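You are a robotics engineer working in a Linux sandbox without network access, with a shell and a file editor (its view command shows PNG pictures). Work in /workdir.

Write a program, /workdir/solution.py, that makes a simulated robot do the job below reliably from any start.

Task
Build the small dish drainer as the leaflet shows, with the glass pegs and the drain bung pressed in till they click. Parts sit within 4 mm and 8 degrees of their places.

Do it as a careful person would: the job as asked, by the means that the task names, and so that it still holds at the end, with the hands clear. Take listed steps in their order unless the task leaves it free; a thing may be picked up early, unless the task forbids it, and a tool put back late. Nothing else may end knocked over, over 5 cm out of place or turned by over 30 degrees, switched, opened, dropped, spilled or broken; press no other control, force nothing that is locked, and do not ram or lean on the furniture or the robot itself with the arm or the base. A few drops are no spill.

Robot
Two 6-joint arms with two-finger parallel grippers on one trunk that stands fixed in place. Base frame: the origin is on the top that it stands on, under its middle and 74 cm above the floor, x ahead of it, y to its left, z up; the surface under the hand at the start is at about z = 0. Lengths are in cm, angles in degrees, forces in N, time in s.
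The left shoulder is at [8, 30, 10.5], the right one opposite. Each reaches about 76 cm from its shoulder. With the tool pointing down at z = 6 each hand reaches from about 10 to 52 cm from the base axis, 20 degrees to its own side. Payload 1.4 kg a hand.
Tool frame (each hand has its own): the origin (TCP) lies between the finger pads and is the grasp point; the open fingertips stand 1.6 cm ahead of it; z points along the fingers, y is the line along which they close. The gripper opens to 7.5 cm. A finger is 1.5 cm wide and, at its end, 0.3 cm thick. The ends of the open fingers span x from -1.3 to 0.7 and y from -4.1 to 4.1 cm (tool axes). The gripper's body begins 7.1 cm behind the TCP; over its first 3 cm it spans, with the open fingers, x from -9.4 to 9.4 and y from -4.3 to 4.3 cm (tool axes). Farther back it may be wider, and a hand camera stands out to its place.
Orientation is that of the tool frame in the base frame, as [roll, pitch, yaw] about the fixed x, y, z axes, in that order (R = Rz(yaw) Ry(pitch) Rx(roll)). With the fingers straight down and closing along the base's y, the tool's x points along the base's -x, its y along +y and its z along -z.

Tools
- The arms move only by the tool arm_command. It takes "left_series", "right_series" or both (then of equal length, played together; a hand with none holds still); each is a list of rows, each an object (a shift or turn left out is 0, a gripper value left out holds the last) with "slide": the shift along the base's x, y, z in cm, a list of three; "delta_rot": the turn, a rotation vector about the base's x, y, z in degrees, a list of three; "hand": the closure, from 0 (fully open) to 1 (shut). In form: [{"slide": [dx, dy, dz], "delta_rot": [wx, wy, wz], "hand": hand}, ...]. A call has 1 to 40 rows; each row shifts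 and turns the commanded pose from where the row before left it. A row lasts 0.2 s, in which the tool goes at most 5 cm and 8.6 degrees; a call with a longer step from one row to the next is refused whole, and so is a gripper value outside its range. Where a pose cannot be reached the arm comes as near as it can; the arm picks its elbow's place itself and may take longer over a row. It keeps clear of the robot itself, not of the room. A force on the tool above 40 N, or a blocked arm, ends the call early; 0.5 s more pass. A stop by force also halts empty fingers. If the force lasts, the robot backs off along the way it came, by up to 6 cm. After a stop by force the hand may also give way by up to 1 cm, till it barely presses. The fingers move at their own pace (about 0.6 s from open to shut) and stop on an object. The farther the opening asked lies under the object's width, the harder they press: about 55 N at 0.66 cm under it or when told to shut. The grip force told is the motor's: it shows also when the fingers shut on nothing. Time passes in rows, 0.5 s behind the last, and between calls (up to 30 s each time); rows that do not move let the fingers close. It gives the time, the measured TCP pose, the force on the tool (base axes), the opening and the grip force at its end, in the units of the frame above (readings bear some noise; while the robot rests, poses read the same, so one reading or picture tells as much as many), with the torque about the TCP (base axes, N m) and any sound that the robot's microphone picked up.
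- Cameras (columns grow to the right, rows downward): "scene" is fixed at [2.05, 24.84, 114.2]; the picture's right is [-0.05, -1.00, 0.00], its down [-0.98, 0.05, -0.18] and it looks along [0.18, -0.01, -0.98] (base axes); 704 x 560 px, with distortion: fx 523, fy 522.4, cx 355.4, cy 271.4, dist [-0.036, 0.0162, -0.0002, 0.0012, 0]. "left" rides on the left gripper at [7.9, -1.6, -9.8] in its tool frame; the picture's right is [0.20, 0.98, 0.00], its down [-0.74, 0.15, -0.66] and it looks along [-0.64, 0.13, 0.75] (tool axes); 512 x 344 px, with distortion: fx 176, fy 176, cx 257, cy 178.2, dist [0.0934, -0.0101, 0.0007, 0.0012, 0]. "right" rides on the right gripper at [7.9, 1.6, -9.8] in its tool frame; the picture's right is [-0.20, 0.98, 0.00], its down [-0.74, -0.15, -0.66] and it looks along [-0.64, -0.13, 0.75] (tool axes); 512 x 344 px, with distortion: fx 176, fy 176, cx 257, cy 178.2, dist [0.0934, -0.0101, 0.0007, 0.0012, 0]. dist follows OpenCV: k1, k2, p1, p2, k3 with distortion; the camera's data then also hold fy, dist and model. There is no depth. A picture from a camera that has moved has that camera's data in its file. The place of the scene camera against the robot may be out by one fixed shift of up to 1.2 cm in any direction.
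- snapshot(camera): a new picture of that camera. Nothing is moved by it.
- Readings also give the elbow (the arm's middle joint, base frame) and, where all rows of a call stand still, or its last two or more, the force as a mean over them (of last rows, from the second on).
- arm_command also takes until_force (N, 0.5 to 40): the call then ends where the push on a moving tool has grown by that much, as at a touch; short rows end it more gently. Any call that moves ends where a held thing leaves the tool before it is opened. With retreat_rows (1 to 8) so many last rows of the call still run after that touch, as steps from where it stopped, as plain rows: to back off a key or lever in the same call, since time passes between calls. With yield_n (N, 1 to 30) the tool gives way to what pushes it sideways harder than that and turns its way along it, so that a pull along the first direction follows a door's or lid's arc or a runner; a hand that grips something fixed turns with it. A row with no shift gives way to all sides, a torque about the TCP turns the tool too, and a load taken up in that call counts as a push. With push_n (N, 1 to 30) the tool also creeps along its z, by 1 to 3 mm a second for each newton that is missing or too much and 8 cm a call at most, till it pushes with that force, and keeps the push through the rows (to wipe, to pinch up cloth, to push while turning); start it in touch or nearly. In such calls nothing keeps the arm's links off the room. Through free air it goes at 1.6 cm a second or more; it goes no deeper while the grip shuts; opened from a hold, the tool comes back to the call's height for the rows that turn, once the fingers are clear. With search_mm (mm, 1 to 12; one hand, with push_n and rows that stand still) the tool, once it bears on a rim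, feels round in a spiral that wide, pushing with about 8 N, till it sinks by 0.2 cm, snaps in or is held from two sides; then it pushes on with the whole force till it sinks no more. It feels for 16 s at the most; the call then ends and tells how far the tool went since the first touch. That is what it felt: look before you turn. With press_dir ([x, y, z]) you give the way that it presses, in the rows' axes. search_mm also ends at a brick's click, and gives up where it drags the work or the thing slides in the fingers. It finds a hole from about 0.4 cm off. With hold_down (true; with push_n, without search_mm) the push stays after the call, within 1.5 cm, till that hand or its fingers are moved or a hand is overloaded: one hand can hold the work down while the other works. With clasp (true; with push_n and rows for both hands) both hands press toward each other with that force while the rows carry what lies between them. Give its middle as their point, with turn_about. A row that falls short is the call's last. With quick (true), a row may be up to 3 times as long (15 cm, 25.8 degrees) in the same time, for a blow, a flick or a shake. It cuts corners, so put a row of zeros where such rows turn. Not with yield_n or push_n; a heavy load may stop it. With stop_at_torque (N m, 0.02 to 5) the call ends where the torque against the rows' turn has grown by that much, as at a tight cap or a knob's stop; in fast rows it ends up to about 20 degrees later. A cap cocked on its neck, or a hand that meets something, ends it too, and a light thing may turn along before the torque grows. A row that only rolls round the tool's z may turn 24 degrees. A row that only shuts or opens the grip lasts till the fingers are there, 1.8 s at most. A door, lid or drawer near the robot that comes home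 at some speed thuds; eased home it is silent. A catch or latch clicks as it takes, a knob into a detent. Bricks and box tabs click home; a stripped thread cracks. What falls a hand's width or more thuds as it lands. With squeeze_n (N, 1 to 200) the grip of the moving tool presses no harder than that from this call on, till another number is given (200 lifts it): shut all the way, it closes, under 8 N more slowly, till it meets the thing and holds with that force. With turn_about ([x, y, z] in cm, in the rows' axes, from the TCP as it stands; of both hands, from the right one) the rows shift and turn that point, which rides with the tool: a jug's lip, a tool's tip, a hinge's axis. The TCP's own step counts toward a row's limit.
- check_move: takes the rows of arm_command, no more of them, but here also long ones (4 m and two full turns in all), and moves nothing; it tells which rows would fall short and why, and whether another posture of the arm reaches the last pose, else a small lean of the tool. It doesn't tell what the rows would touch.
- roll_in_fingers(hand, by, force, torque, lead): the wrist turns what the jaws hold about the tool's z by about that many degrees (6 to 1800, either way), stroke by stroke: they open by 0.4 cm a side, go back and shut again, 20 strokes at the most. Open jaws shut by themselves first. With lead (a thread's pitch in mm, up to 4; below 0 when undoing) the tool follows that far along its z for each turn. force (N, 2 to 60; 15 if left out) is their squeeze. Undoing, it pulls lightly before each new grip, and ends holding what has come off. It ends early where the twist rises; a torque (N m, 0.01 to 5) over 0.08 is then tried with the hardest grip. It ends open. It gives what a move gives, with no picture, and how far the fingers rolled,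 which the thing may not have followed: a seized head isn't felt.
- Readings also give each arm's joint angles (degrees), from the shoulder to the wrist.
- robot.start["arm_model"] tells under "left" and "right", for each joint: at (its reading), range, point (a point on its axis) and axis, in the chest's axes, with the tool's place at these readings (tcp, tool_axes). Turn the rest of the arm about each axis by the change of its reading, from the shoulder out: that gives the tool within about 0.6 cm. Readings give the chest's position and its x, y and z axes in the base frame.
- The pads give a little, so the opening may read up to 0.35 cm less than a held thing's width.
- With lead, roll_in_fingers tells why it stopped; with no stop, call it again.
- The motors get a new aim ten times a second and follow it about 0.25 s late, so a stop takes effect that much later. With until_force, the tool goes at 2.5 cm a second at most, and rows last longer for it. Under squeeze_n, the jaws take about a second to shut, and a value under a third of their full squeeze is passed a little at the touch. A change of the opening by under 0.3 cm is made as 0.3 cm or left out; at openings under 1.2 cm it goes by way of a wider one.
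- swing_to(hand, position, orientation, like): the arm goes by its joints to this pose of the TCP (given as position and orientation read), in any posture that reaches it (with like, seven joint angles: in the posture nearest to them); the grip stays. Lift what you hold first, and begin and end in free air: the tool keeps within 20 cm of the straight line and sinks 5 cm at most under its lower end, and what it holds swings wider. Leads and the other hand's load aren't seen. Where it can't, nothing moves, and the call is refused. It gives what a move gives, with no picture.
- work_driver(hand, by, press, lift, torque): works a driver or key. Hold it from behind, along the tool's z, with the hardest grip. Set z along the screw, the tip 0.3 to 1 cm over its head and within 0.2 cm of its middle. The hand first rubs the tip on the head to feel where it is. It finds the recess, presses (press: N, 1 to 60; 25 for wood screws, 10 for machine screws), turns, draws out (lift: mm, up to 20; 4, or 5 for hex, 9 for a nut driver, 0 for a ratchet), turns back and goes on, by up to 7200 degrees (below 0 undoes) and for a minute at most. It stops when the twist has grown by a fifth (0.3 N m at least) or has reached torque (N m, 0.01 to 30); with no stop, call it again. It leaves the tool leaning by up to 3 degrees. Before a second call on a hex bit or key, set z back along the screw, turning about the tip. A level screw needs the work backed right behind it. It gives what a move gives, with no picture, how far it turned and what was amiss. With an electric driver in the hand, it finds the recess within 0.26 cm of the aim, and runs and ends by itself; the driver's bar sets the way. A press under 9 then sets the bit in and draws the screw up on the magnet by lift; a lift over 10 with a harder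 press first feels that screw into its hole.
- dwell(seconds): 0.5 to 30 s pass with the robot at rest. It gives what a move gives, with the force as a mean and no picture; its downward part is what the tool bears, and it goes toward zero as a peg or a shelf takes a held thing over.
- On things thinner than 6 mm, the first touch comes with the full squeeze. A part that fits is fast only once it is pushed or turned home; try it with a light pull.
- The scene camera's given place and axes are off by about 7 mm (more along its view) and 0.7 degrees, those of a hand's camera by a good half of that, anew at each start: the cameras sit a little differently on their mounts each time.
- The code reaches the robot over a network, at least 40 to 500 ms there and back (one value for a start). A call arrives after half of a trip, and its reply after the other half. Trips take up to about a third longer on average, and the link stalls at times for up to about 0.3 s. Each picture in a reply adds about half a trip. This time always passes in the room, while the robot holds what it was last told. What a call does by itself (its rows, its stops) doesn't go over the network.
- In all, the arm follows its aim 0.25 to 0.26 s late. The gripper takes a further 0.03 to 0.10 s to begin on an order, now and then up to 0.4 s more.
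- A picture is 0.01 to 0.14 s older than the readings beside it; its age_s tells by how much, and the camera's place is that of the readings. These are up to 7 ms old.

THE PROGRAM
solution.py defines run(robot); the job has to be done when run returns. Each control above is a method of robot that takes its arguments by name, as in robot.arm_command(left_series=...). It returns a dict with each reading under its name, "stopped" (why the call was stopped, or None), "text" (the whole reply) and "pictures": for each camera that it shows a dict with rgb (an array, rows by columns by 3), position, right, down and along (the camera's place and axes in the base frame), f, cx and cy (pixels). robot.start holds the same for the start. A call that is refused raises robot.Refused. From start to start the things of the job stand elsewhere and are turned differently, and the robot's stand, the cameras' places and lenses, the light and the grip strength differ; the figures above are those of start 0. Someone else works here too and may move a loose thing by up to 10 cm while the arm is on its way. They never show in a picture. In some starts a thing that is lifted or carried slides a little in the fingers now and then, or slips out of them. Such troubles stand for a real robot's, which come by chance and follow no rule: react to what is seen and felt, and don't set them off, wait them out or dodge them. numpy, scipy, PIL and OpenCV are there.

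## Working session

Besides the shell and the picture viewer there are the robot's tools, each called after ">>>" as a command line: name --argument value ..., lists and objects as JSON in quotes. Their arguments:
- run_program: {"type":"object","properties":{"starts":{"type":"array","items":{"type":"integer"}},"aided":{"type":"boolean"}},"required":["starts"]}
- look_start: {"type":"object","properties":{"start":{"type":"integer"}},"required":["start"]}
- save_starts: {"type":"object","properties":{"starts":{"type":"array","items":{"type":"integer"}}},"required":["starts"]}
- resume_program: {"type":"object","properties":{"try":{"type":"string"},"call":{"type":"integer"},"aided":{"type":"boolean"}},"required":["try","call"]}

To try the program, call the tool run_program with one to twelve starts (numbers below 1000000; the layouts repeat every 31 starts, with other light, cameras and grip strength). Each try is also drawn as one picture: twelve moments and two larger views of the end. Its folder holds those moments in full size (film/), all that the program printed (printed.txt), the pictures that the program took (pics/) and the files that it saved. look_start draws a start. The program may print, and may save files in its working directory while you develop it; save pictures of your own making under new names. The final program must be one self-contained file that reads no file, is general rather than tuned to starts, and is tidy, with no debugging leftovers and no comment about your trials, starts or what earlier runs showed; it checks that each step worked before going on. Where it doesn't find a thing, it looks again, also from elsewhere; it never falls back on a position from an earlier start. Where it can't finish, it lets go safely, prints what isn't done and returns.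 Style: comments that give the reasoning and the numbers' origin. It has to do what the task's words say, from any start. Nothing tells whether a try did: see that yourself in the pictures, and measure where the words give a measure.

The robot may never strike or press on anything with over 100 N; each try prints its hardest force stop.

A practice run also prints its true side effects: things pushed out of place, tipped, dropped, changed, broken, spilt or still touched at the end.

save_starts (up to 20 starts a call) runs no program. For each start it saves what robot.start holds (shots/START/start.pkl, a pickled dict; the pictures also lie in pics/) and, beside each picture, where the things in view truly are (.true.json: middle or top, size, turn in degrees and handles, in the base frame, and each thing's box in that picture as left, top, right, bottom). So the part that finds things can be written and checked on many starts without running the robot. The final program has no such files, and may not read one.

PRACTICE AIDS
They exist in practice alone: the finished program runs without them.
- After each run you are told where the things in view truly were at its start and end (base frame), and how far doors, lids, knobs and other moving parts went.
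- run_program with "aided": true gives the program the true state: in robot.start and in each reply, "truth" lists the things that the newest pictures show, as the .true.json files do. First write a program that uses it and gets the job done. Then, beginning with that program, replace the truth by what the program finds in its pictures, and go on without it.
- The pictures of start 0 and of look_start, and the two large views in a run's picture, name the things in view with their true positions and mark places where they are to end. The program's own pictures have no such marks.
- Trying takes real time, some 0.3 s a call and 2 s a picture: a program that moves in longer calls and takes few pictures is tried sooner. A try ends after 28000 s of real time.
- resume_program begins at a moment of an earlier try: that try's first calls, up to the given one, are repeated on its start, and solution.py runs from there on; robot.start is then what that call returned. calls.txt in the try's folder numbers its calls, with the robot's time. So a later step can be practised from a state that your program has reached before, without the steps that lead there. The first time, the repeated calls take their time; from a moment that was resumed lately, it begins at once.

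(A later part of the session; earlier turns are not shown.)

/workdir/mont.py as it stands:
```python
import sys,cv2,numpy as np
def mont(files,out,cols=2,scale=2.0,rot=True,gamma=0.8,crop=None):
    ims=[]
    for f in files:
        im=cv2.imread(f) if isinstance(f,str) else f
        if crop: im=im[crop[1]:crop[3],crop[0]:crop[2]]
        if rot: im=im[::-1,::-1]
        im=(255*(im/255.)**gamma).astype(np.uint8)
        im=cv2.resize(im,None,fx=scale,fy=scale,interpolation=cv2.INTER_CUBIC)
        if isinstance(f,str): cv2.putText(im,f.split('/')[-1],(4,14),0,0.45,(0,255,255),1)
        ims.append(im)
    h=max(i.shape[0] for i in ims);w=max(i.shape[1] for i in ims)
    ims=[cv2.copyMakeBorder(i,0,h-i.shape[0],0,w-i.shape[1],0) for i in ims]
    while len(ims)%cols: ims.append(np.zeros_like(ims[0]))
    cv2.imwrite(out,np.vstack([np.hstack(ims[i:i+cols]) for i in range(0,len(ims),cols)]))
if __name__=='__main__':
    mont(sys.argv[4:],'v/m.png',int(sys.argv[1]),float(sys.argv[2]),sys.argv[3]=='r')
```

View /workdir/v/m.png

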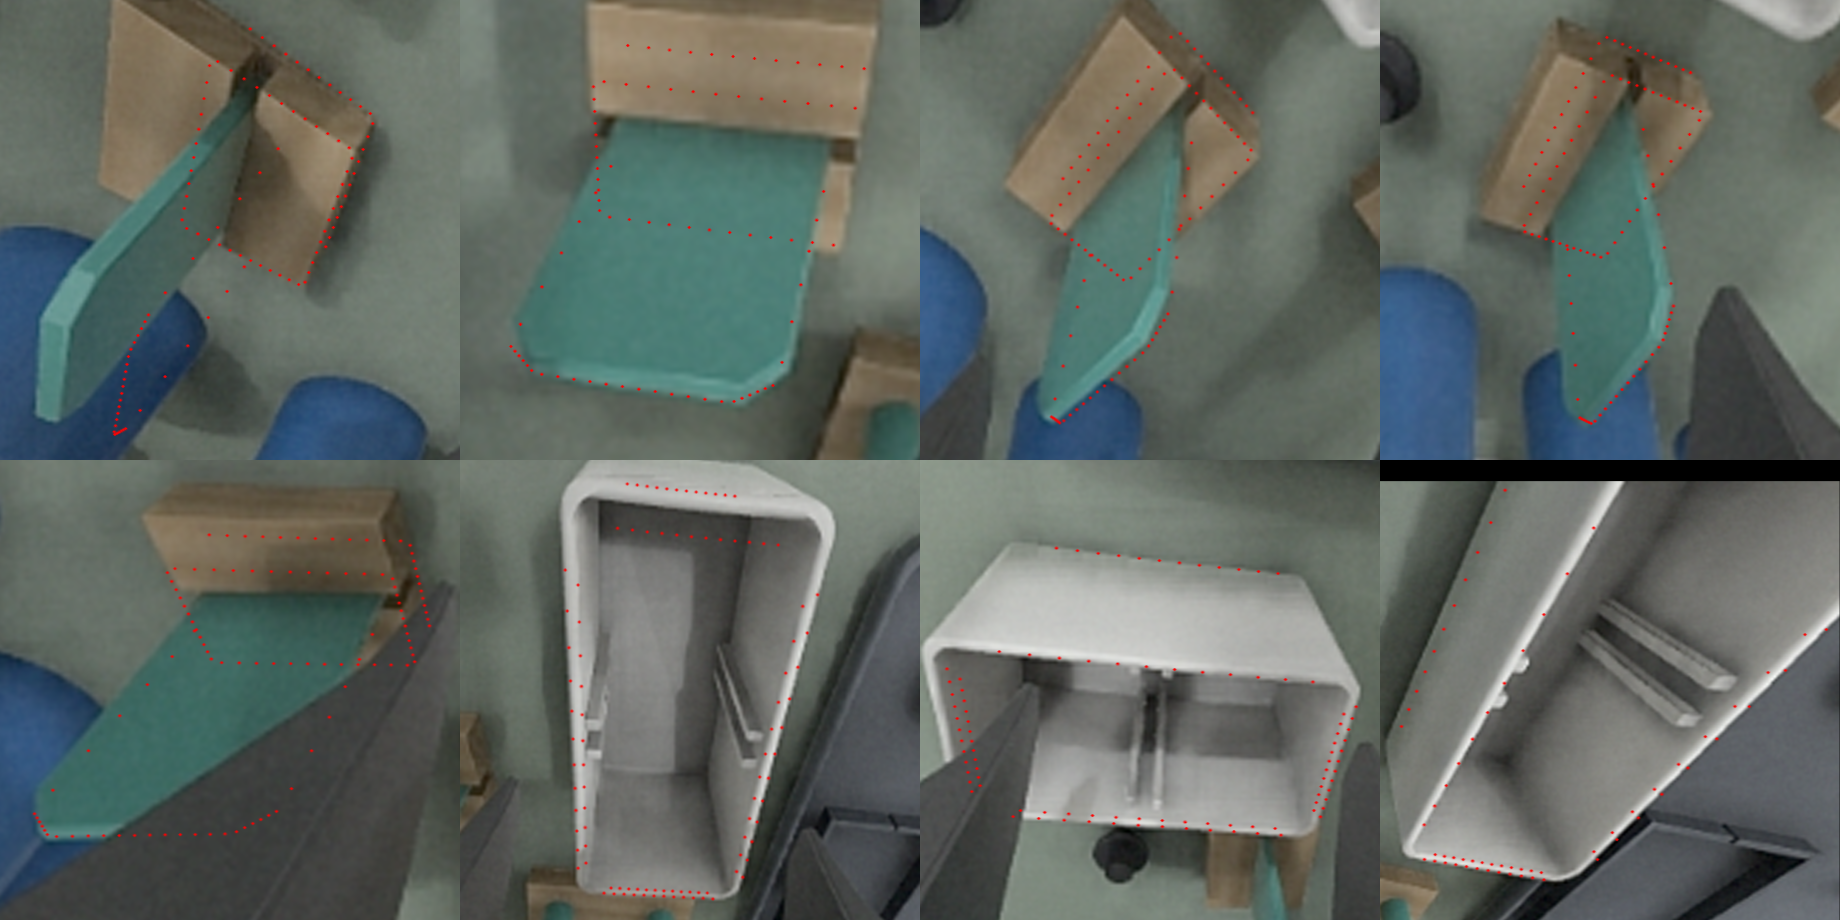

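```bash
cd /workdir && python3 -c "
import pickle
p,T=pickle.load(open('T3.pkl','rb'));print({k:round(float(v),3) for k,v in p.items()})
print({k:round(float(v),3) for k,v in pickle.load(open('fing.pkl','rb')).items()})
st=pickle.load(open('shots/1/start.pkl','rb'));print(st['arm_model']['left']);print(st['arm_model']['right']['point']);print({k:v for k,v in st['pictures']['left'].items() if k!='rgb'});print(list(st))
"; cat arm1.py | head -40
```

```text
{'rz': 1.32, 'rr': 0.25, 'hx': 20.0, 'hy': 12.0, 'floor': 0.579, 'px0': -17.097, 'px1': 8.068, 'py0': -0.018, 'py1': 8.968, 'pz': 1.466, 'pr': 0.363, 'sx0': -15.497, 'sx1': 6.981, 'sy': -7.498, 'sz': 1.462, 'sR': 1.011, 'sr': 0.534, 'gx': 14.962, 'gy': -7.497, 'gz': 0.817, 'gR': 1.474, 'gr': 1.045, 'fx': 14.966, 'fy': 4.479, 'fa': 3.182, 'fb': 5.865, 'fw': 0.267, 'fz': 1.272, 'fo': 0.0, 'fzz': 0.0}
{'xn': 0.6, 'ya': 0.358, 'za': 1.1, 'yk': 0.823, 'zk': -1.314, 'y2': 2.487, 'z2': -5.5, 'xf0': -1.218, 'yf0': -0.02, 'xf1': -5.066, 'yf1': 0.231, 'yn': 0.4, 'xt': 0.5, 'zt': 1.655}
{'at': [0.25, 24.79, 0.0, 73.09, 81.63, 89.57, 0.65], 'range': [[-148.0, 173.0], [-88.0, 118.0], [0.0, 0.0], [2.0, 175.0], [-88.0, 88.0], [2.0, 178.0], [-118.0, 118.0]], 'point': [[6.0, 30.0, -4.09], [8.0, 29.99, 0.0], [8.0, 29.99, 0.0], [19.07, 29.94, 23.97], [44.16, 29.83, 26.56], [48.17, 29.82, 19.19], [44.25, 29.81, 15.63]], 'axis': [[0.0, 0.0, -1.0], [0.0043, 1.0, 0.0], [0.0, 0.0, 0.0], [0.0043, 1.0, 0.0], [0.0043, 1.0, 0.0], [1.0, -0.0043, 0.0086], [-0.0085, 0.0075, 0.9999]], 'slides': [False, False, False, False, False, False, False], 'tcp': [39.97, 29.68, 2.49], 'tool_axes': [[-0.9999, -0.0071, -0.0085], [-0.007, 0.9999, -0.0076], [0.0085, -0.0075, -0.9999]]}
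[[6.0, -30.0, -4.09], [8.0, -29.99, 0.0], [8.0, -29.99, 0.0], [19.07, -29.94, 23.97], [44.15, -29.83, 26.62], [48.17, -29.81, 19.26], [44.25, -29.8, 15.69]]
{'position': array([32.03, 28.12, 22.7 ]), 'right': array([-0.2107,  0.9775, -0.0079]), 'down': array([0.7318, 0.1631, 0.6617]), 'along': array([ 0.6481,  0.1337, -0.7497]), 'f': 176.0, 'cx': 257.0, 'cy': 178.2, 'fy': 176.0, 'dist': array([ 0.0934, -0.0101,  0.0007,  0.0012,  0.    ]), 'model': 'radial', 'age_s': 0.04}
['stopped', 'text', 't', 'left_position', 'left_orientation', 'left_contact_force', 'left_torque', 'left_opening', 'left_gripper_force', 'left_joint angles', 'left_elbow', 'right_position', 'right_orientation', 'right_contact_force', 'right_torque', 'right_opening', 'right_gripper_force', 'right_joint angles', 'right_elbow', 'chest position', 'chest axes', 'pictures', 'arm_model']
from base0 import *
from scipy.optimize import least_squares
np.set_printoptions(precision=2,suppress=True,linewidth=200)
L=pics('runs/005_start1');p,T=pickle.load(open('T3.pkl','rb'));ids=list(T)
st=pickle.load(open('shots/1/start.pkl','rb'));K=Kin(st,'left')
Mt=inv(T4(K.R0,K.p0))@campose(st['pictures']['left']);print(Mt.round(3))
for s in(2,3,4):
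    s_=pickle.load(open(f'shots/{s}/start.pkl','rb'));k=Kin(s_,'left');print((inv(T4(k.R0,k.p0))@campose(s_['pictures']['left']))[:3].ravel().round(3).tolist(),s_['pictures']['left']['cx'],s_['pictures']['left']['dist'])
Two=T4(Rz(-91),(26.7,31.4,0.835));Q=[];C=[];QC=[]
log=pickle.load(open('runs/005_start1/log.pkl','rb'))
allq=[]
for e in L:
    Tt=campose(e['pic'])@inv(Mt);allq.append(K.ik(Tt[:3,3],Tt[:3,:3],np.array(e['read']['left_joint angles'])[[0,1,3,4,5,6]])[0])
allq=np.array(allq);dq=np.diff(np.vstack([K.at,allq]),axis=0)
for i in ids:
    Tt=campose(L[i]['pic'])@inv(Mt);q=allq[i]
    Tc=Two@inv(T[i]);Tr=Tc@inv(Mt);q2=K.ik(Tr[:3,3],Tr[:3,:3],q)[0]
    if 0:print(i,q.round(1),'dp',Tr[:3,3]-Tt[:3,3],'dw',Rot.from_matrix(Tr[:3,:3]@Tt[:3,:3].T).as_rotvec(degrees=True),'dq',q2-q)
    Q.append(q);C.append(inv(T[i]))
def lever(q):
    p,R,J,P=K.fk(q,True);A=J[3:].T
    pts=[(P[1]+P[2])/2,(P[2]+P[3])/2,P[4],p-10*R[:,2]-4*R[:,0]];m=[1.4,1.0,.8,.9]
    return np.array([sum(m[k]*np.cross(pts[k]-P[j],[0,0,-.098])@A[j] for k in range(4) if j<=[1,2,4,5][k]) for j in range(6)])
G=np.array([lever(q) for q in Q])
for use in('o','og','ogd'):
  def f(x):
    r=[]
        d=x[:6]+('g' in use)*x[15:21]*G[k]+('d' in use)*x[21:27]*np.sign(dq[i])
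        p,R=K.fk(Q[k]+d);Tc=T4(R,p)@twist(np.r_[x[6:9],np.radians(x[9:12])])@Mt
        Tm=Two@twist([x[12],x[13],x[27],np.radians(x[28]),np.radians(x[29]),np.radians(x[14])])@C[k]
        r.append(np.r_[(Tm[:3,3]-Tc[:3,3])*10,Rot.from_matrix(Tm[:3,:3]@Tc[:3,:3].T).as_rotvec(degrees=True)*3])
    return np.r_[np.ravel(r),.5*x/np.r_[[3]*6,[.3]*3,[.3]*3,.03,.03,.3,[2]*12,1,1,1]]
  s=least_squares(f,np.zeros(30));r=s.fun[:6*len(ids)].reshape(-1,6)
  print(use,'rms mm',r[:,:3].std(0),'deg',r[:,3:].std(0)/3);print('  off',s.x[:6],'mount',s.x[6:12],'base',s.x[12:15],'\n  g',s.x[15:21],'dir',s.x[21:27],"tilt",s.x[27:])
print(r/[1,1,1,3,3,3])
```

```bash
mkdir -p /workdir/src && cd /workdir/src && cat > 1_geom.py <<'E'
import itertools

import cv2
import numpy as np
from numpy.linalg import inv, norm
from scipy.spatial.transform import Rotation

# ---------------------------------------------------------------------------------------------
# Poses: 4x4 matrices in cm. Small motions are six numbers: a shift and a turn in degrees.
# ---------------------------------------------------------------------------------------------

X, Y, Z = np.eye(3)
RAD = np.pi / 180


def unit(v):
    return v / np.maximum(norm(v, axis=-1, keepdims=True), 1e-9)


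def pose(shift=(0, 0, 0), turn=(0, 0, 0)):
    T = np.eye(4)
    T[:3, :3] = cv2.Rodrigues(RAD * np.array(turn, float))[0]
    T[:3, 3] = shift
    return T


def flat(x, y, yaw=0, z=0):
    return pose((x, y, z), yaw * Z)


def turn_of(R):
    return Rotation.from_matrix(R[:3, :3]).as_rotvec(degrees=True)


def yaw_of(T):
    return np.arctan2(T[1, 0], T[0, 0]) / RAD


def motion(T):
    return np.r_[T[:3, 3], turn_of(T)]


def carry(T, points):
    return np.asarray(points, float) @ T[:3, :3].T + T[:3, 3]


def shifted(T, shift):
    return pose(shift) @ T


def spread(shift, turn, frame=np.eye(4)):
    """Covariance of a small motion that has these deviations along and about `frame`'s axes."""
    R, t = frame[:3, :3], frame[:3, 3]
    A = np.block([[R, RAD * np.cross(t, R.T).T], [np.zeros((3, 3)), R]])
    return A @ np.diag(np.r_[shift * np.ones(3), turn * np.ones(3)] ** 2) @ A.T


def facing(yaw, lean=(0, 0, 0)):
    """Fingers down, the hand camera looking toward `yaw`; then turned by `lean` (base axes)."""
    return pose(turn=lean) @ pose(turn=yaw * Z) @ pose(turn=180 * Y)


class Chain:
    """Kinematics from the arm's own description; `offsets` correct the joints' readings."""
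    JOINTS = [0, 1, 3, 4, 5, 6]     # the third of the seven readings belongs to no joint
    MARGIN = 3                      # degrees kept from the stops, for corrections

    def __init__(self, model, chest):
        self.home, limits, points, axes = (np.array(model[key], float)[self.JOINTS]
                                           for key in ('at', 'range', 'point', 'axis'))
        self.low, self.high = limits.T
        self.points, self.axes = points + chest, unit(axes)
        self.tool = pose(np.add(model['tcp'], chest), turn_of(np.transpose(model['tool_axes'])))
        self.offsets = np.zeros(6)

    def links(self, q):
        """The tool's pose, and a point and the direction of each joint's axis."""
        T, points, axes = np.eye(4), [], []
        for point, axis, angle in zip(self.points, self.axes, q + self.offsets - self.home):
            points.append(carry(T, point))
            axes.append(T[:3, :3] @ axis)
            step = pose(turn=angle * axis)
            step[:3, 3] = point - carry(step, point)
            T = T @ step
        return T @ self.tool, np.array(points), np.array(axes)

    def forward(self, q):
        return self.links(q)[0]

    def solve(self, goal, q=None, pivot=(0, 0, 0), margin=MARGIN):
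        """Joints for `goal`, and how far they miss it. At a stop the tool leans about `pivot`."""
        if q is None:
            x, y, _ = goal[:3, 3] - self.points[0]
            q = np.r_[self.axes[0, 2] * np.arctan2(y, x) / RAD, self.home[1:]]
        low, high, aim = self.low + margin, self.high - margin, carry(goal, pivot)
        weight = 0.03               # cm that one degree is worth: the place comes first
        for _ in range(40):
            T, points, axes = self.links(q)
            at = carry(T, pivot)
            off = np.r_[aim - at, turn_of(goal[:3, :3] @ T[:3, :3].T)]
            J = np.vstack([RAD * np.cross(axes, at - points).T, weight * axes.T])
            error = off * np.repeat([1, weight], 3)
            for _ in range(2):
                step = np.linalg.solve(J.T @ J + 2e-5 * np.eye(6), J.T @ error)
                J = J * ~((q <= low) & (step < 0) | (q >= high) & (step > 0))
            if abs(step).max() < 0.005:
                break
            q = np.clip(q + step * min(1, 25 / abs(step).max()), low, high)
        return q, norm(off[:3]) + norm(off[3:]) / 5
E
cat > 2_shapes.py <<'E'


# ---------------------------------------------------------------------------------------------
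# Shapes. Sizes were measured from hand-camera pictures of the kit. Every frame has its origin
# in the middle of the thing's underside and z up.
# ---------------------------------------------------------------------------------------------

# Colour weights whose sum over (inside - outside) is positive across an edge of that kind.
ANY = np.zeros(3)
LIGHT = np.ones(3) / 3
DARK = -LIGHT
WOOD = np.array([0.8, 0.0, -0.8])
TEAL = np.array([-1.5, 1.0, 0.5])
GREY = np.array([0.9, -3.0, 2.1])


class Outline:
    """Short pieces of edge. Each has the thing's inside on its left, seen from outside.

    A piece shows only while its `face` looks toward the camera. With a `radius` it stands
    for the flank of a round bar that runs through its point.
    """

    def __init__(self):
        self.rows = np.zeros((0, 13))

    def add(self, points, tangent, kind, face=(0, 0, 0), radius=0):
        rows = np.zeros((len(points), 13))
        rows[:, :3], rows[:, 3:6], rows[:, 6:9], rows[:, 9:12] = points, tangent, face, kind
        rows[:, 12] = radius
        self.rows = np.vstack([self.rows, rows])
        return self

    def line(self, a, b, kind, gap=0.5, **more):
        a, b = np.array(a, float), np.array(b, float)
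        count = int(norm(b - a) / gap + 0.5) or 1
        along = (np.arange(count)[:, None] + 0.5) / count
        return self.add(a + along * (b - a), unit(b - a), kind, **more)

    def bar(self, a, b, radius, kind, gap=0.5):
        return self.line(a, b, kind, gap, radius=radius).line(b, a, kind, gap, radius=radius)

    def circle(self, centre, radius, kind, count=12, wall=0):
        angle = (np.arange(count) + 0.5) * 2 * np.pi / count
        out = np.stack([np.cos(angle), np.sin(angle), 0 * angle], 1)
        return self.add(centre + radius * out, np.cross(Z, out), kind, face=wall * out)

    def rectangle(self, centre, half, kind, wall=0, corner=0.1, gap=0.5, radius=0):
        """Level sides; `wall` 1 keeps those near the camera, -1 the far ones."""
        corners = np.array([[-1, -1, 0], [1, -1, 0], [1, 1, 0], [-1, 1, 0]]) * (*half, 0) + centre
        for a, b in zip(corners, np.roll(corners, -1, 0)):
            t = unit(b - a)
            self.line(a + corner * t, b - corner * t, kind, gap,
                      face=wall * np.cross(t, Z), radius=radius)
        return self

    def block(self, size, gap=0.7):
        """A wooden block: its foot and its lit top's edge in front, its top's edge behind."""
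        *half, height = size
        self.rectangle(0 * Z, half, WOOD, 1, gap=gap)
        self.rectangle(height * Z, half, LIGHT, 1, gap=gap)
        return self.rectangle(height * Z, half, WOOD, -1, gap=gap)

    def join(self, other, T=np.eye(4)):
        rows = other.rows.copy()
        rows[:, :3] = carry(T, rows[:, :3])
        rows[:, 3:6], rows[:, 6:9] = rows[:, 3:6] @ T[:3, :3].T, rows[:, 6:9] @ T[:3, :3].T
        self.rows = np.vstack([self.rows, rows])
        return self


def cuboid(size, z=0):
    """Corners of a box with these half widths and this height."""
    a, b, height = size
    return np.array(list(itertools.product((-a, a), (-b, b), (z, z + height))))


# Half length, half width and height.
BASE = (20, 12, 2.3)
RAIL = (13.7, 1.1, 1.8)
HOOP = (4.8, 0.3, 9.4)
CUP = (2.8, 5.5, 8.5)
DIVIDER = (2.45, 0.2, 10.5)
PEG = (0.8, 0.8, 10.6)
BUNG = (1.4, 1.4, 2.5)
HOOP_STAND = (11.7, 5.8, 3.0)
DIVIDER_STAND = (3.05, 2.35, 2.2)
PEG_STAND = (4.5, 4.5, 1.5)

FLOOR = 1.1                                     # the tray's floor
PINS = [(x, y, 2.3) for x in (-17.1, 8.1) for y in (0, 9)]
SOCKETS = [(x, -7.5, 2.3) for x in (-15.5, -8, -0.5, 7)]
RING = (15, -7.5, 1.65)
FRAME = (15, 4.5, 2.1)
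HOLES = 3.4 * np.arange(-3, 4)                  # along a rail, and along the hoops' stand
LEG, WIRE = 4.5, 0.26                           # a hoop's legs from its middle; the wire's radius


def base_outline():
    edges = Outline()
    edges.rectangle(1.9 * Z, (19.75, 11.75), GREY, -1, corner=1.5, gap=0.8, radius=0.25)
    edges.rectangle(0.83 * Z, BASE[:2], GREY, 1, corner=1.5, gap=0.8)
    for pin in PINS:
        edges.circle(pin, 0.36, LIGHT, 10)
    for socket in SOCKETS:
        edges.circle(socket - 0.1 * Z, 0.53, DARK, 12).circle(socket, 1.0, LIGHT, 18)
    edges.circle(RING, 1.48, LIGHT, 22).circle(RING, 1.05, DARK, 16)
    edges.rectangle(FRAME, (3.19, 5.88), LIGHT, 1, gap=0.6)
    return edges.rectangle(FRAME, (2.92, 5.61), DARK, -1, gap=0.6)


def rail_outline():
    edges = Outline().block(RAIL, 0.5)
    for x in HOLES:
        edges.circle((x, 0, RAIL[2]), 0.32, DARK)
    for x in (-12.6, 12.6):
        edges.circle((x, 0, RAIL[2]), 0.42, DARK)
    return edges


def hoop_path(foot=0):
    """The wire's middle: two legs, shoulders of 1.5 cm radius and a level bar."""
    angle = np.linspace(0, np.pi / 2, 5)
    half = np.c_[np.r_[LEG, LEG - 1.5 + 1.5 * np.cos(angle)], np.zeros(6),
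                 np.r_[foot, 7.6 + 1.5 * np.sin(angle)]]
    return np.vstack([half, half[::-1] * (-1, 1, 1)])


def hoop_outline(foot=0, leg=ANY, top=ANY, gap=0.5):
    edges, path = Outline(), hoop_path(foot)
    for a, b in zip(path, path[1:]):
        edges.bar(a, b, WIRE, leg if min(a[2], b[2]) < 7 else top, gap)
    return edges


def cup_outline():
    edges, (a, b, height) = Outline(), CUP
    edges.rectangle(height * Z, (a, b), LIGHT, -1, corner=0.7, gap=0.4)
    edges.rectangle(height * Z, (a - 0.25, b - 0.25), DARK, corner=0.6, gap=0.4)
    return edges.rectangle(0 * Z, (a, b), LIGHT, 1, corner=0.7, gap=0.4)


def divider_outline(foot=0, kind=TEAL):
    edges, (a, b, height) = Outline(), DIVIDER
    rim = np.array([(a, 0, foot), (a, 0, height - 0.7), (a - 0.7, 0, height)])
    rim = np.vstack([rim, rim[::-1] * (-1, 1, 1)])
    for start, end in zip(rim, rim[1:]):
        edges.bar(start, end, 0, kind)
    return edges
E
cat > 3_vision.py <<'E'


# ---------------------------------------------------------------------------------------------
# Pictures, and the fit of an outline to their edges
# ---------------------------------------------------------------------------------------------

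# A finger in the tool frame, y counted from its pad, as two convex pieces.
FINGER = [np.array([(0.6, 0, 1.65), (0.6, 0.3, 1.65), (-1.0, 0, 1.6), (-1.0, 0.3, 1.6),
                    (0.6, 0, -1.4), (0.6, 0.82, -1.4), (-3.2, 0, -1.4), (-3.2, 0.8, -1.4)]),
          np.array([(0.6, 0, -1.4), (0.6, 0.82, -1.4), (-3.2, 0, -1.4), (-3.2, 0.8, -1.4),
                    (0.6, 0, -6.6), (0.6, 2.5, -5.3), (0.6, 2.5, -7), (-8.5, 0, -6.6),
                    (-8.5, 2.5, -6.6)])]


def fingers(opening):
    return [(piece + opening / 2 * Y) * (1, side, 1) for piece in FINGER for side in (-1, 1)]


def finger_outline(opening):
    """The fingers' crisp edges; they show where the camera truly sits on its hand."""
    edges = Outline()
    for side in (-1, 1):
        for a, b, face in (((0.6, 0.38, 0.8), (0.6, 0.79, -1.3), 0),
                           ((0.6, 0.96, -1.63), (0.6, 2.35, -4.98), 0),
                           ((-4.76, 0.21, -3.16), (-1.53, 0, 0.46), -1),
                           ((0.6, 0, -1.3), (0.6, 0, 0.8), 1),
                           ((0.5, 0.04, 1.655), (0.5, 0.14, 1.655), 0)):
            ends = (np.array([a, b]) + opening / 2 * Y) * (1, side, 1)
            edges.line(*ends[::-side], DARK, 0.05 if b[2] > 1.6 else 0.15, face=face * side * Y)
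    return edges


class View:
    """One picture of a hand camera, with the arm's joints and opening at that moment."""

    def __init__(self, picture, arm):
        self.arm, self.opening = arm, arm.opening
        self.lens = [picture[key] for key in ('f', 'fy', 'cx', 'cy', 'dist')]
        self.rgb = cv2.GaussianBlur(picture['rgb'].astype(np.float32), (0, 0), 0.6)
        self.q = arm.told.solve(camera_of(picture) @ inv(arm.told_mount), arm.q, margin=-5)[0]
        self.hidden = np.zeros(self.rgb.shape[:2], np.uint8)
        self.hidden[int(0.7 * len(self.hidden)):] = 1       # the gripper's body
        self.hide([carry(inv(arm.mount), piece) for piece in fingers(self.opening)])

    @property
    def camera(self):
        return self.arm.chain.forward(self.q) @ self.arm.mount

    def pixels(self, points):
        f, fy, cx, cy, (k1, k2, p1, p2, k3) = self.lens
        x, y = np.moveaxis(points[..., :2] / np.maximum(points[..., 2:], 0.5), -1, 0)
        r2 = np.minimum(x * x + y * y, 5)       # beyond the corners the polynomial folds back
        bulge = 1 + r2 * (k1 + r2 * (k2 + r2 * k3))
        return np.stack([cx + f * (x * bulge + 2 * p1 * x * y + p2 * (r2 + 2 * x * x)),
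                         cy + fy * (y * bulge + 2 * p2 * x * y + p1 * (r2 + 2 * y * y))], -1)

    def hide(self, pieces):
        """Leave out what lies behind these convex pieces (camera frame)."""
        for piece in pieces:
            hull = cv2.convexHull(np.clip(self.pixels(piece), -3e3, 3e3).round().astype(np.int32))
            cv2.fillConvexPoly(self.hidden, hull, 1)
            cv2.polylines(self.hidden, [hull], True, 1, 4)
        return self

    def shows(self, points):
        """Pixels of these points (camera frame), and which of them are in plain sight."""
        at, size = self.pixels(points), np.array(self.hidden.shape[::-1])
        inside = np.clip(at, 3, size - 4)
        column, row = np.moveaxis(inside.round().astype(int), -1, 0)
        return at, (points[..., 2] > 2) & (inside == at).all(-1) & (self.hidden[row, column] == 0)

    def trace(self, rows, T):
        """Project outline rows: pixels, outward normals, which show, and pixels per motion."""
        R = T[:3, :3]
        points, tangent = carry(T, rows[:, :3]), rows[:, 3:6] @ R.T
        points = points + rows[:, 12:] * unit(np.cross(points, tangent))
        at, seen = self.shows(points)
        slope = np.stack([self.pixels(points + 0.01 * axis) - at for axis in (X, Y, Z)], 2) / 0.01
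        along = unit((slope @ tangent[..., None])[..., 0])
        normal = along[:, ::-1] * (-1, 1)
        seen &= ~rows[:, 6:9].any(1) | ((rows[:, 6:9] @ R.T * unit(points)).sum(1) < -0.03)
        pull = (normal[:, None] @ slope)[:, 0] @ R
        return at, normal, seen, np.c_[pull, RAD * np.cross(rows[:, :3], pull)]

    def contrast(self, at, normal, kinds, reach):
        """Edge strength at half-pixel steps across each piece, in units of the grain."""
        steps = np.arange(-2 * reach - 2, 2 * reach + 3) / 2
        colours = 0
        for aside in (-0.8, 0, 0.8):
            spots = at[:, None] + steps[:, None] * normal[:, None]
            spots = (spots + aside * normal[:, None, ::-1] * (1, -1)).astype(np.float32)
            colours = colours + cv2.remap(self.rgb, spots, None, cv2.INTER_CUBIC,
                                          borderMode=cv2.BORDER_REPLICATE) / 3
        fall = colours[:, :-2] - colours[:, 2:]
        strength = np.where(kinds.any(1)[:, None], (fall * kinds[:, None]).sum(2),
                            norm(fall, axis=2) / 2)
        return steps[1:-1], strength / (1.5 + 0.02 * colours[:, 1:-1].mean(2))


def camera_of(picture):
    axes = np.transpose([picture[key] for key in ('right', 'down', 'along')])
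    return pose(picture['position'], turn_of(axes))


class Fit:
    """An outline's pose before the camera, starting from `guess` with covariance `doubt`.

    `pose` is the result, `step` the motion from the guess, `weight` the inverse covariance that
    the picture alone gives it, and `share` the part of the `count` pieces in sight that met an edge.
    """

    def __init__(self, view, outline, guess, doubt):
        self.view, self.rows, self.guess = view, outline.rows, guess
        self.root = np.linalg.cholesky(doubt + 1e-9 * np.eye(6))
        self.x, self.weight, self.share, self.count = np.zeros(6), np.zeros((6, 6)), 0, 0
        if self.search():
            for reach in (4, 3, 2, 2):
                self.refine(reach)

    @property
    def step(self):
        return self.root @ self.x

    @property
    def pose(self):
        return self.guess @ pose(*self.step.reshape(2, 3))

    def measure(self, reach=None):
        at, normal, seen, J = self.view.trace(self.rows, self.pose)
        self.count = seen.sum()
        if self.count < 10:
            return None
        J = J[seen]
        reach = reach or int(np.clip(3 * np.percentile(norm(J @ self.root, axis=1), 80), 4, 30))
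        return (J, *self.view.contrast(at[seen], normal[seen], self.rows[seen, 9:12], reach))

    def search(self):
        """Draw poses from the doubt and close in on those that put most pieces on edges."""
        measured = self.measure()
        if measured is None:
            return False
        J, steps, strength = measured
        pieces = slice(None, None, 1 + len(J) // 250)
        J, strength = J[pieces] @ self.root, np.maximum(strength[pieces], 0)
        merit = (strength / (1.5 + strength)).astype(np.float32)
        random, mean, root = np.random.default_rng(0), np.zeros(6), np.eye(6)
        for _ in range(6):
            drawn = mean + random.standard_normal((600, 6)) @ root.T
            slack = 1 + 2 * int(0.5 * np.median(norm(J @ root, axis=1)))
            wide = cv2.blur(cv2.dilate(merit, np.ones((1, slack))), (slack, 1))
            index = np.clip(2 * (drawn @ J.T - steps[0]) + 0.5, 0, len(steps) - 1).astype(int)
            score = wide[np.arange(len(J)), index].mean(1) - 0.004 * (drawn ** 2).sum(1)
            best = drawn[np.argsort(-score)[:30]]
            mean, root = best.mean(0), np.linalg.cholesky(np.cov(best.T) + 0.1 * root @ root.T)
        self.x = best[:5].mean(0)
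        return True

    def refine(self, reach):
        """Least squares on each piece's nearest clear edge; stray ones fade out."""
        measured = self.measure(reach)
        if measured is None:
            self.share = 0
            return
        J, steps, strength = measured
        left, middle, right = strength[:, :-2], strength[:, 1:-1], strength[:, 2:]
        peak = (middle > left) & (middle >= right) & (middle > 0.5)
        merit = peak * np.sqrt(np.maximum(middle, 0)) * np.exp(-(steps[1:-1] / reach) ** 2)
        pick = np.arange(len(J)), merit.argmax(1)
        left, middle, right = left[pick], middle[pick], right[pick]
        offset = steps[1:-1][pick[1]] + (right - left) / np.maximum(8 * middle - 4 * (left + right), 1e-6)
        trust = peak[pick] * np.clip(middle / 2, 0, 1)
        A, start = J @ self.root, self.x
        for _ in range(4):
            miss = offset - A @ (self.x - start)
            # Neighbouring pieces share their errors, so each counts as good to 0.7 px only.
            weight = trust / (1 + (4 * miss / reach) ** 2) / max(0.7, reach / 3) ** 2
            self.x = self.x + np.linalg.solve(A.T * weight @ A + np.eye(6),
                                              A.T @ (weight * miss) - self.x)
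        self.weight = J.T * weight @ J
        self.share = np.mean((trust > 0.3) & (abs(miss) < 1))
E
cat > ../dv.py <<'E'
# offline helpers on top of the program's own classes
import pickle,glob,sys
import numpy as np,cv2
np.set_printoptions(precision=2,suppress=True,linewidth=200)
for f in sorted(glob.glob('/workdir/src/[1-9]_*.py')): exec(compile(open(f).read(),f,'exec'))
from mont import mont
def draw(view,items,s=3,crop=True,size=460,gamma=.7,rgb=None):
    im=(255*((view.rgb if rgb is None else rgb)[:,:,::-1].clip(0,255)/255.)**gamma).astype(np.uint8);U=[]
    for o,T in items:
        at,n,seen,J=view.trace(o.rows,T);U.append(at[seen])
    A=np.vstack(U+[np.zeros((0,2))])
    if crop is True and len(A):
        lo=A.min(0)-8;hi=A.max(0)+8;c=(lo+hi)/2;s=size/max(hi-lo);W=H=size
    elif crop and crop is not True:
        c=np.array(crop[:2]);s=size/crop[2];W=H=size
    else: c=np.array([256,125]);W,H=int(512*s),int(250*s)
    M=np.array([[s,0,W/2-c[0]*s],[0,s,H/2-c[1]*s]]);im=cv2.warpAffine(im,M,(W,H),flags=cv2.INTER_CUBIC)
    for u,col in zip(U,[(0,0,255),(0,255,255),(255,0,255),(255,255,0)]*9):
        for p in u@M[:,:2].T+M[:,2]: cv2.circle(im,(int(p[0]*16),int(p[1]*16)),13,col,-1,cv2.LINE_AA,4)
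    return im
def label(im,t): cv2.putText(im,str(t),(4,16),0,.55,(0,255,255),1,cv2.LINE_AA);return im
def sheet(ims,cols=4,name='m'): mont(ims,f'/workdir/v/{name}.png',cols,1,False,1)
E
```

```text
(no output)
```

```bash
cd /workdir/src && cat > 5_arm.py <<'E'


# ---------------------------------------------------------------------------------------------
# The arm
# ---------------------------------------------------------------------------------------------

class Trouble(Exception):
    """A step did not work; the text says what was seen or felt."""


class Arm:
    """One arm with its camera. `told` are the robot's own figures, `chain` the corrected ones."""

    def __init__(self, robot, side):
        start = robot.start
        self.robot, self.side = robot, side
        self.told, self.chain = (Chain(start['arm_model'][side], start['chest position'])
                                 for _ in range(2))
        self.note(start)
        self.told_mount = inv(self.told.forward(self.q)) @ camera_of(start['pictures'][side])
        self.mount = self.told_mount
        self.calibrated = False

    def note(self, reply):
        def reading(name):
            return np.array(reply[f'{self.side}_{name}'], float)
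        turn = Rotation.from_euler('xyz', reading('orientation'), degrees=True)
        read = pose(reading('position'), turn.as_rotvec(degrees=True))
        self.q = self.told.solve(read, reading('joint angles')[Chain.JOINTS], margin=-5)[0]
        self.opening, self.force = float(reading('opening')), reading('contact_force')
        return reply

    @property
    def tool(self):
        return self.chain.forward(self.q)

    @property
    def shoulder(self):
        return self.chain.points[0]

    def look(self):
        return View(self.robot.snapshot(camera=self.side)['pictures'][self.side], self)

    def send(self, rows, **options):
        return self.note(self.robot.arm_command(**{self.side + '_series': rows}, **options))

    def follow(self, path, step=2.5, rest=2, **options):
        """Pass through these joint vectors. Rows count from the reading, so the soft joints'
        present lag is made up for; `rest` still rows let the wrist settle."""
        poses = [self.told.forward(q) for q in [self.q, *path]]
        rows = []
        for a, b in zip(poses, poses[1:]):
            shift, turn = b[:3, 3] - a[:3, 3], turn_of(b[:3, :3] @ a[:3, :3].T)
            count = 1 + int(max(norm(shift) / step, norm(turn) / min(8, 3 * step)))
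            rows += [{'slide': list(shift / count), 'delta_rot': list(turn / count)}] * count
        rows += [{}] * rest
        for first in range(0, len(rows), 40):
            reply = self.send(rows[first:first + 40], **options)
            if reply['stopped']:
                break
        return reply

    def move(self, goal, **options):
        """A short straight move."""
        return self.follow([self.chain.solve(goal, self.q, margin=0.5)[0]], **options)

    def grip(self, opening, **options):
        return self.send([{'hand': float(np.clip(1 - opening / 7.5, 0, 1))}], **options)

    def climb(self, q, height, pivot):
        """Joints along the way straight up till `pivot` (tool frame) is that high. The wrist
        cannot keep the fingers upright far up, so the tool then leans outward about the pivot."""
        T = self.chain.forward(q)
        rise, path = height - carry(T, pivot)[2], [q]
        count = int(np.ceil(rise / 2))
        for k in range(count):
            path.append(self.chain.solve(shifted(T, rise * (k + 1) / count * Z), path[-1], pivot)[0])
        return path

    def route(self, q, height, pivot):
        """Up to `height`, across by the joints (which keeps them in range), and down to `q`."""
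        up, down = self.climb(self.q, height, pivot), self.climb(q, height, pivot)
        a, b = self.chain.forward(up[-1]), self.chain.forward(down[-1])
        count = 1 + int(max(norm(a[:3, 3] - b[:3, 3]) / 2.3, abs(up[-1] - down[-1]).max() / 6))
        across = [self.climb(between, height, pivot)[-1]
                  for between in np.linspace(up[-1], down[-1], count + 1)[1:-1]]
        return up[1:] + across + down[::-1]
E
cat > dev.py <<'E'

# ---- development hooks (not part of the final program)
import pickle, os
np.set_printoptions(precision=2, suppress=True, linewidth=200)
LOG = []
TAG = ['']
_view_init = View.__init__
def _logged_view(self, picture, arm):
    _view_init(self, picture, arm)
    self.n = len(LOG)
    LOG.append(dict(pic=picture, side=arm.side, q=self.q, opening=arm.opening, tag=TAG[0], offsets=arm.chain.offsets.copy(),
                    points=arm.chain.points.copy(), tool=arm.chain.tool.copy(), mount=arm.mount.copy(), fits=[]))
View.__init__ = _logged_view
_fit_init = Fit.__init__
def _logged_fit(self, view, outline, guess, doubt):
    _fit_init(self, view, outline, guess, doubt)
    if hasattr(view, 'n'): LOG[view.n]['fits'].append(dict(rows=outline.rows, guess=guess, doubt=doubt, pose=self.pose, share=self.share, count=self.count, hidden=np.packbits(view.hidden)))
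Fit.__init__ = _logged_fit
_send = Arm.send
def _logged_send(self, rows, **o):
    r = _send(self, rows, **o)
    extra = [l for l in r['text'].split('\n') if not l.startswith(('left_', 'right_', 'chest', 't:', 'left joints', 'right joints'))]
    T = self.tool
    if VERBOSE[0] or extra or r['stopped']:
        print(' >%d t%.0f %s p' % (CALLS[0], r['t'], self.side[0]), T[:3, 3], 'z', T[:3, 2], 'F', self.force, 'op', self.opening, o or '', r['stopped'] or '', extra or '')
    return r
Arm.send = _logged_send
VERBOSE = [False]
CALLS = [0]
class Counted:
    def __init__(s, r): s.r = r; s.start = r.start; s.Refused = r.Refused; s.truth = {}
    def __getattr__(s, k):
        f = getattr(s.r, k)
        def g(**a):
            CALLS[0] += 1
            return f(**a)
        return g
def save_log(robot):
    pickle.dump(dict(start={k: v for k, v in robot.start.items()}, log=LOG), open('log.pkl', 'wb'))
E
cat > ../build.sh <<'E'
#!/bin/bash
# build.sh [extra dev files...]: concatenates the sources into solution.py
cd /workdir; cat src/[1-9]_*.py "$@" > solution.py; python3 -m py_compile solution.py && wc -l solution.py
E
chmod +x ../build.sh
cat > ../ex1.py <<'E'
def run(robot):
    robot=Counted(robot)
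    try:
        a=Arm(robot,'left');tip=np.array([0,0,1.6])
        b=[t for t in robot.start['truth'] if t['name']=='drainer base'][0]
        B=flat(*b['centre'][:2],b['yaw'])
        def v(p,yaw,h=14,lean=(0,0,0)):
            q,m=a.chain.solve(shifted(facing(yaw,lean),p))
            a.follow(a.route(q,h,tip),rest=3);TAG[0]=str((np.round(p),round(yaw)));a.look()
        v((24,26,22),0)
        y0=b['yaw']+90
        for x,y,z,yaw in((0,-4,18,0),(-8,-2,12,-70),(-10,4,11,20),(10,2,11,-20),(8,-3,12,80),(0,8,14,0)):
            v(carry(B,(x,y,z)),yaw+y0,11)
        for x,y,z,yaw in((-20,-6,20,70),(-16,6,19,10),(14,6,19,-10),(20,-6,21,-70),(22,-16,22,-60)):
            v(carry(B,(x,y,z)),yaw+y0,16)
    finally: save_log(robot)
E
cd .. && ./build.sh src/dev.py ex1.py
```

```text
580 solution.py
```

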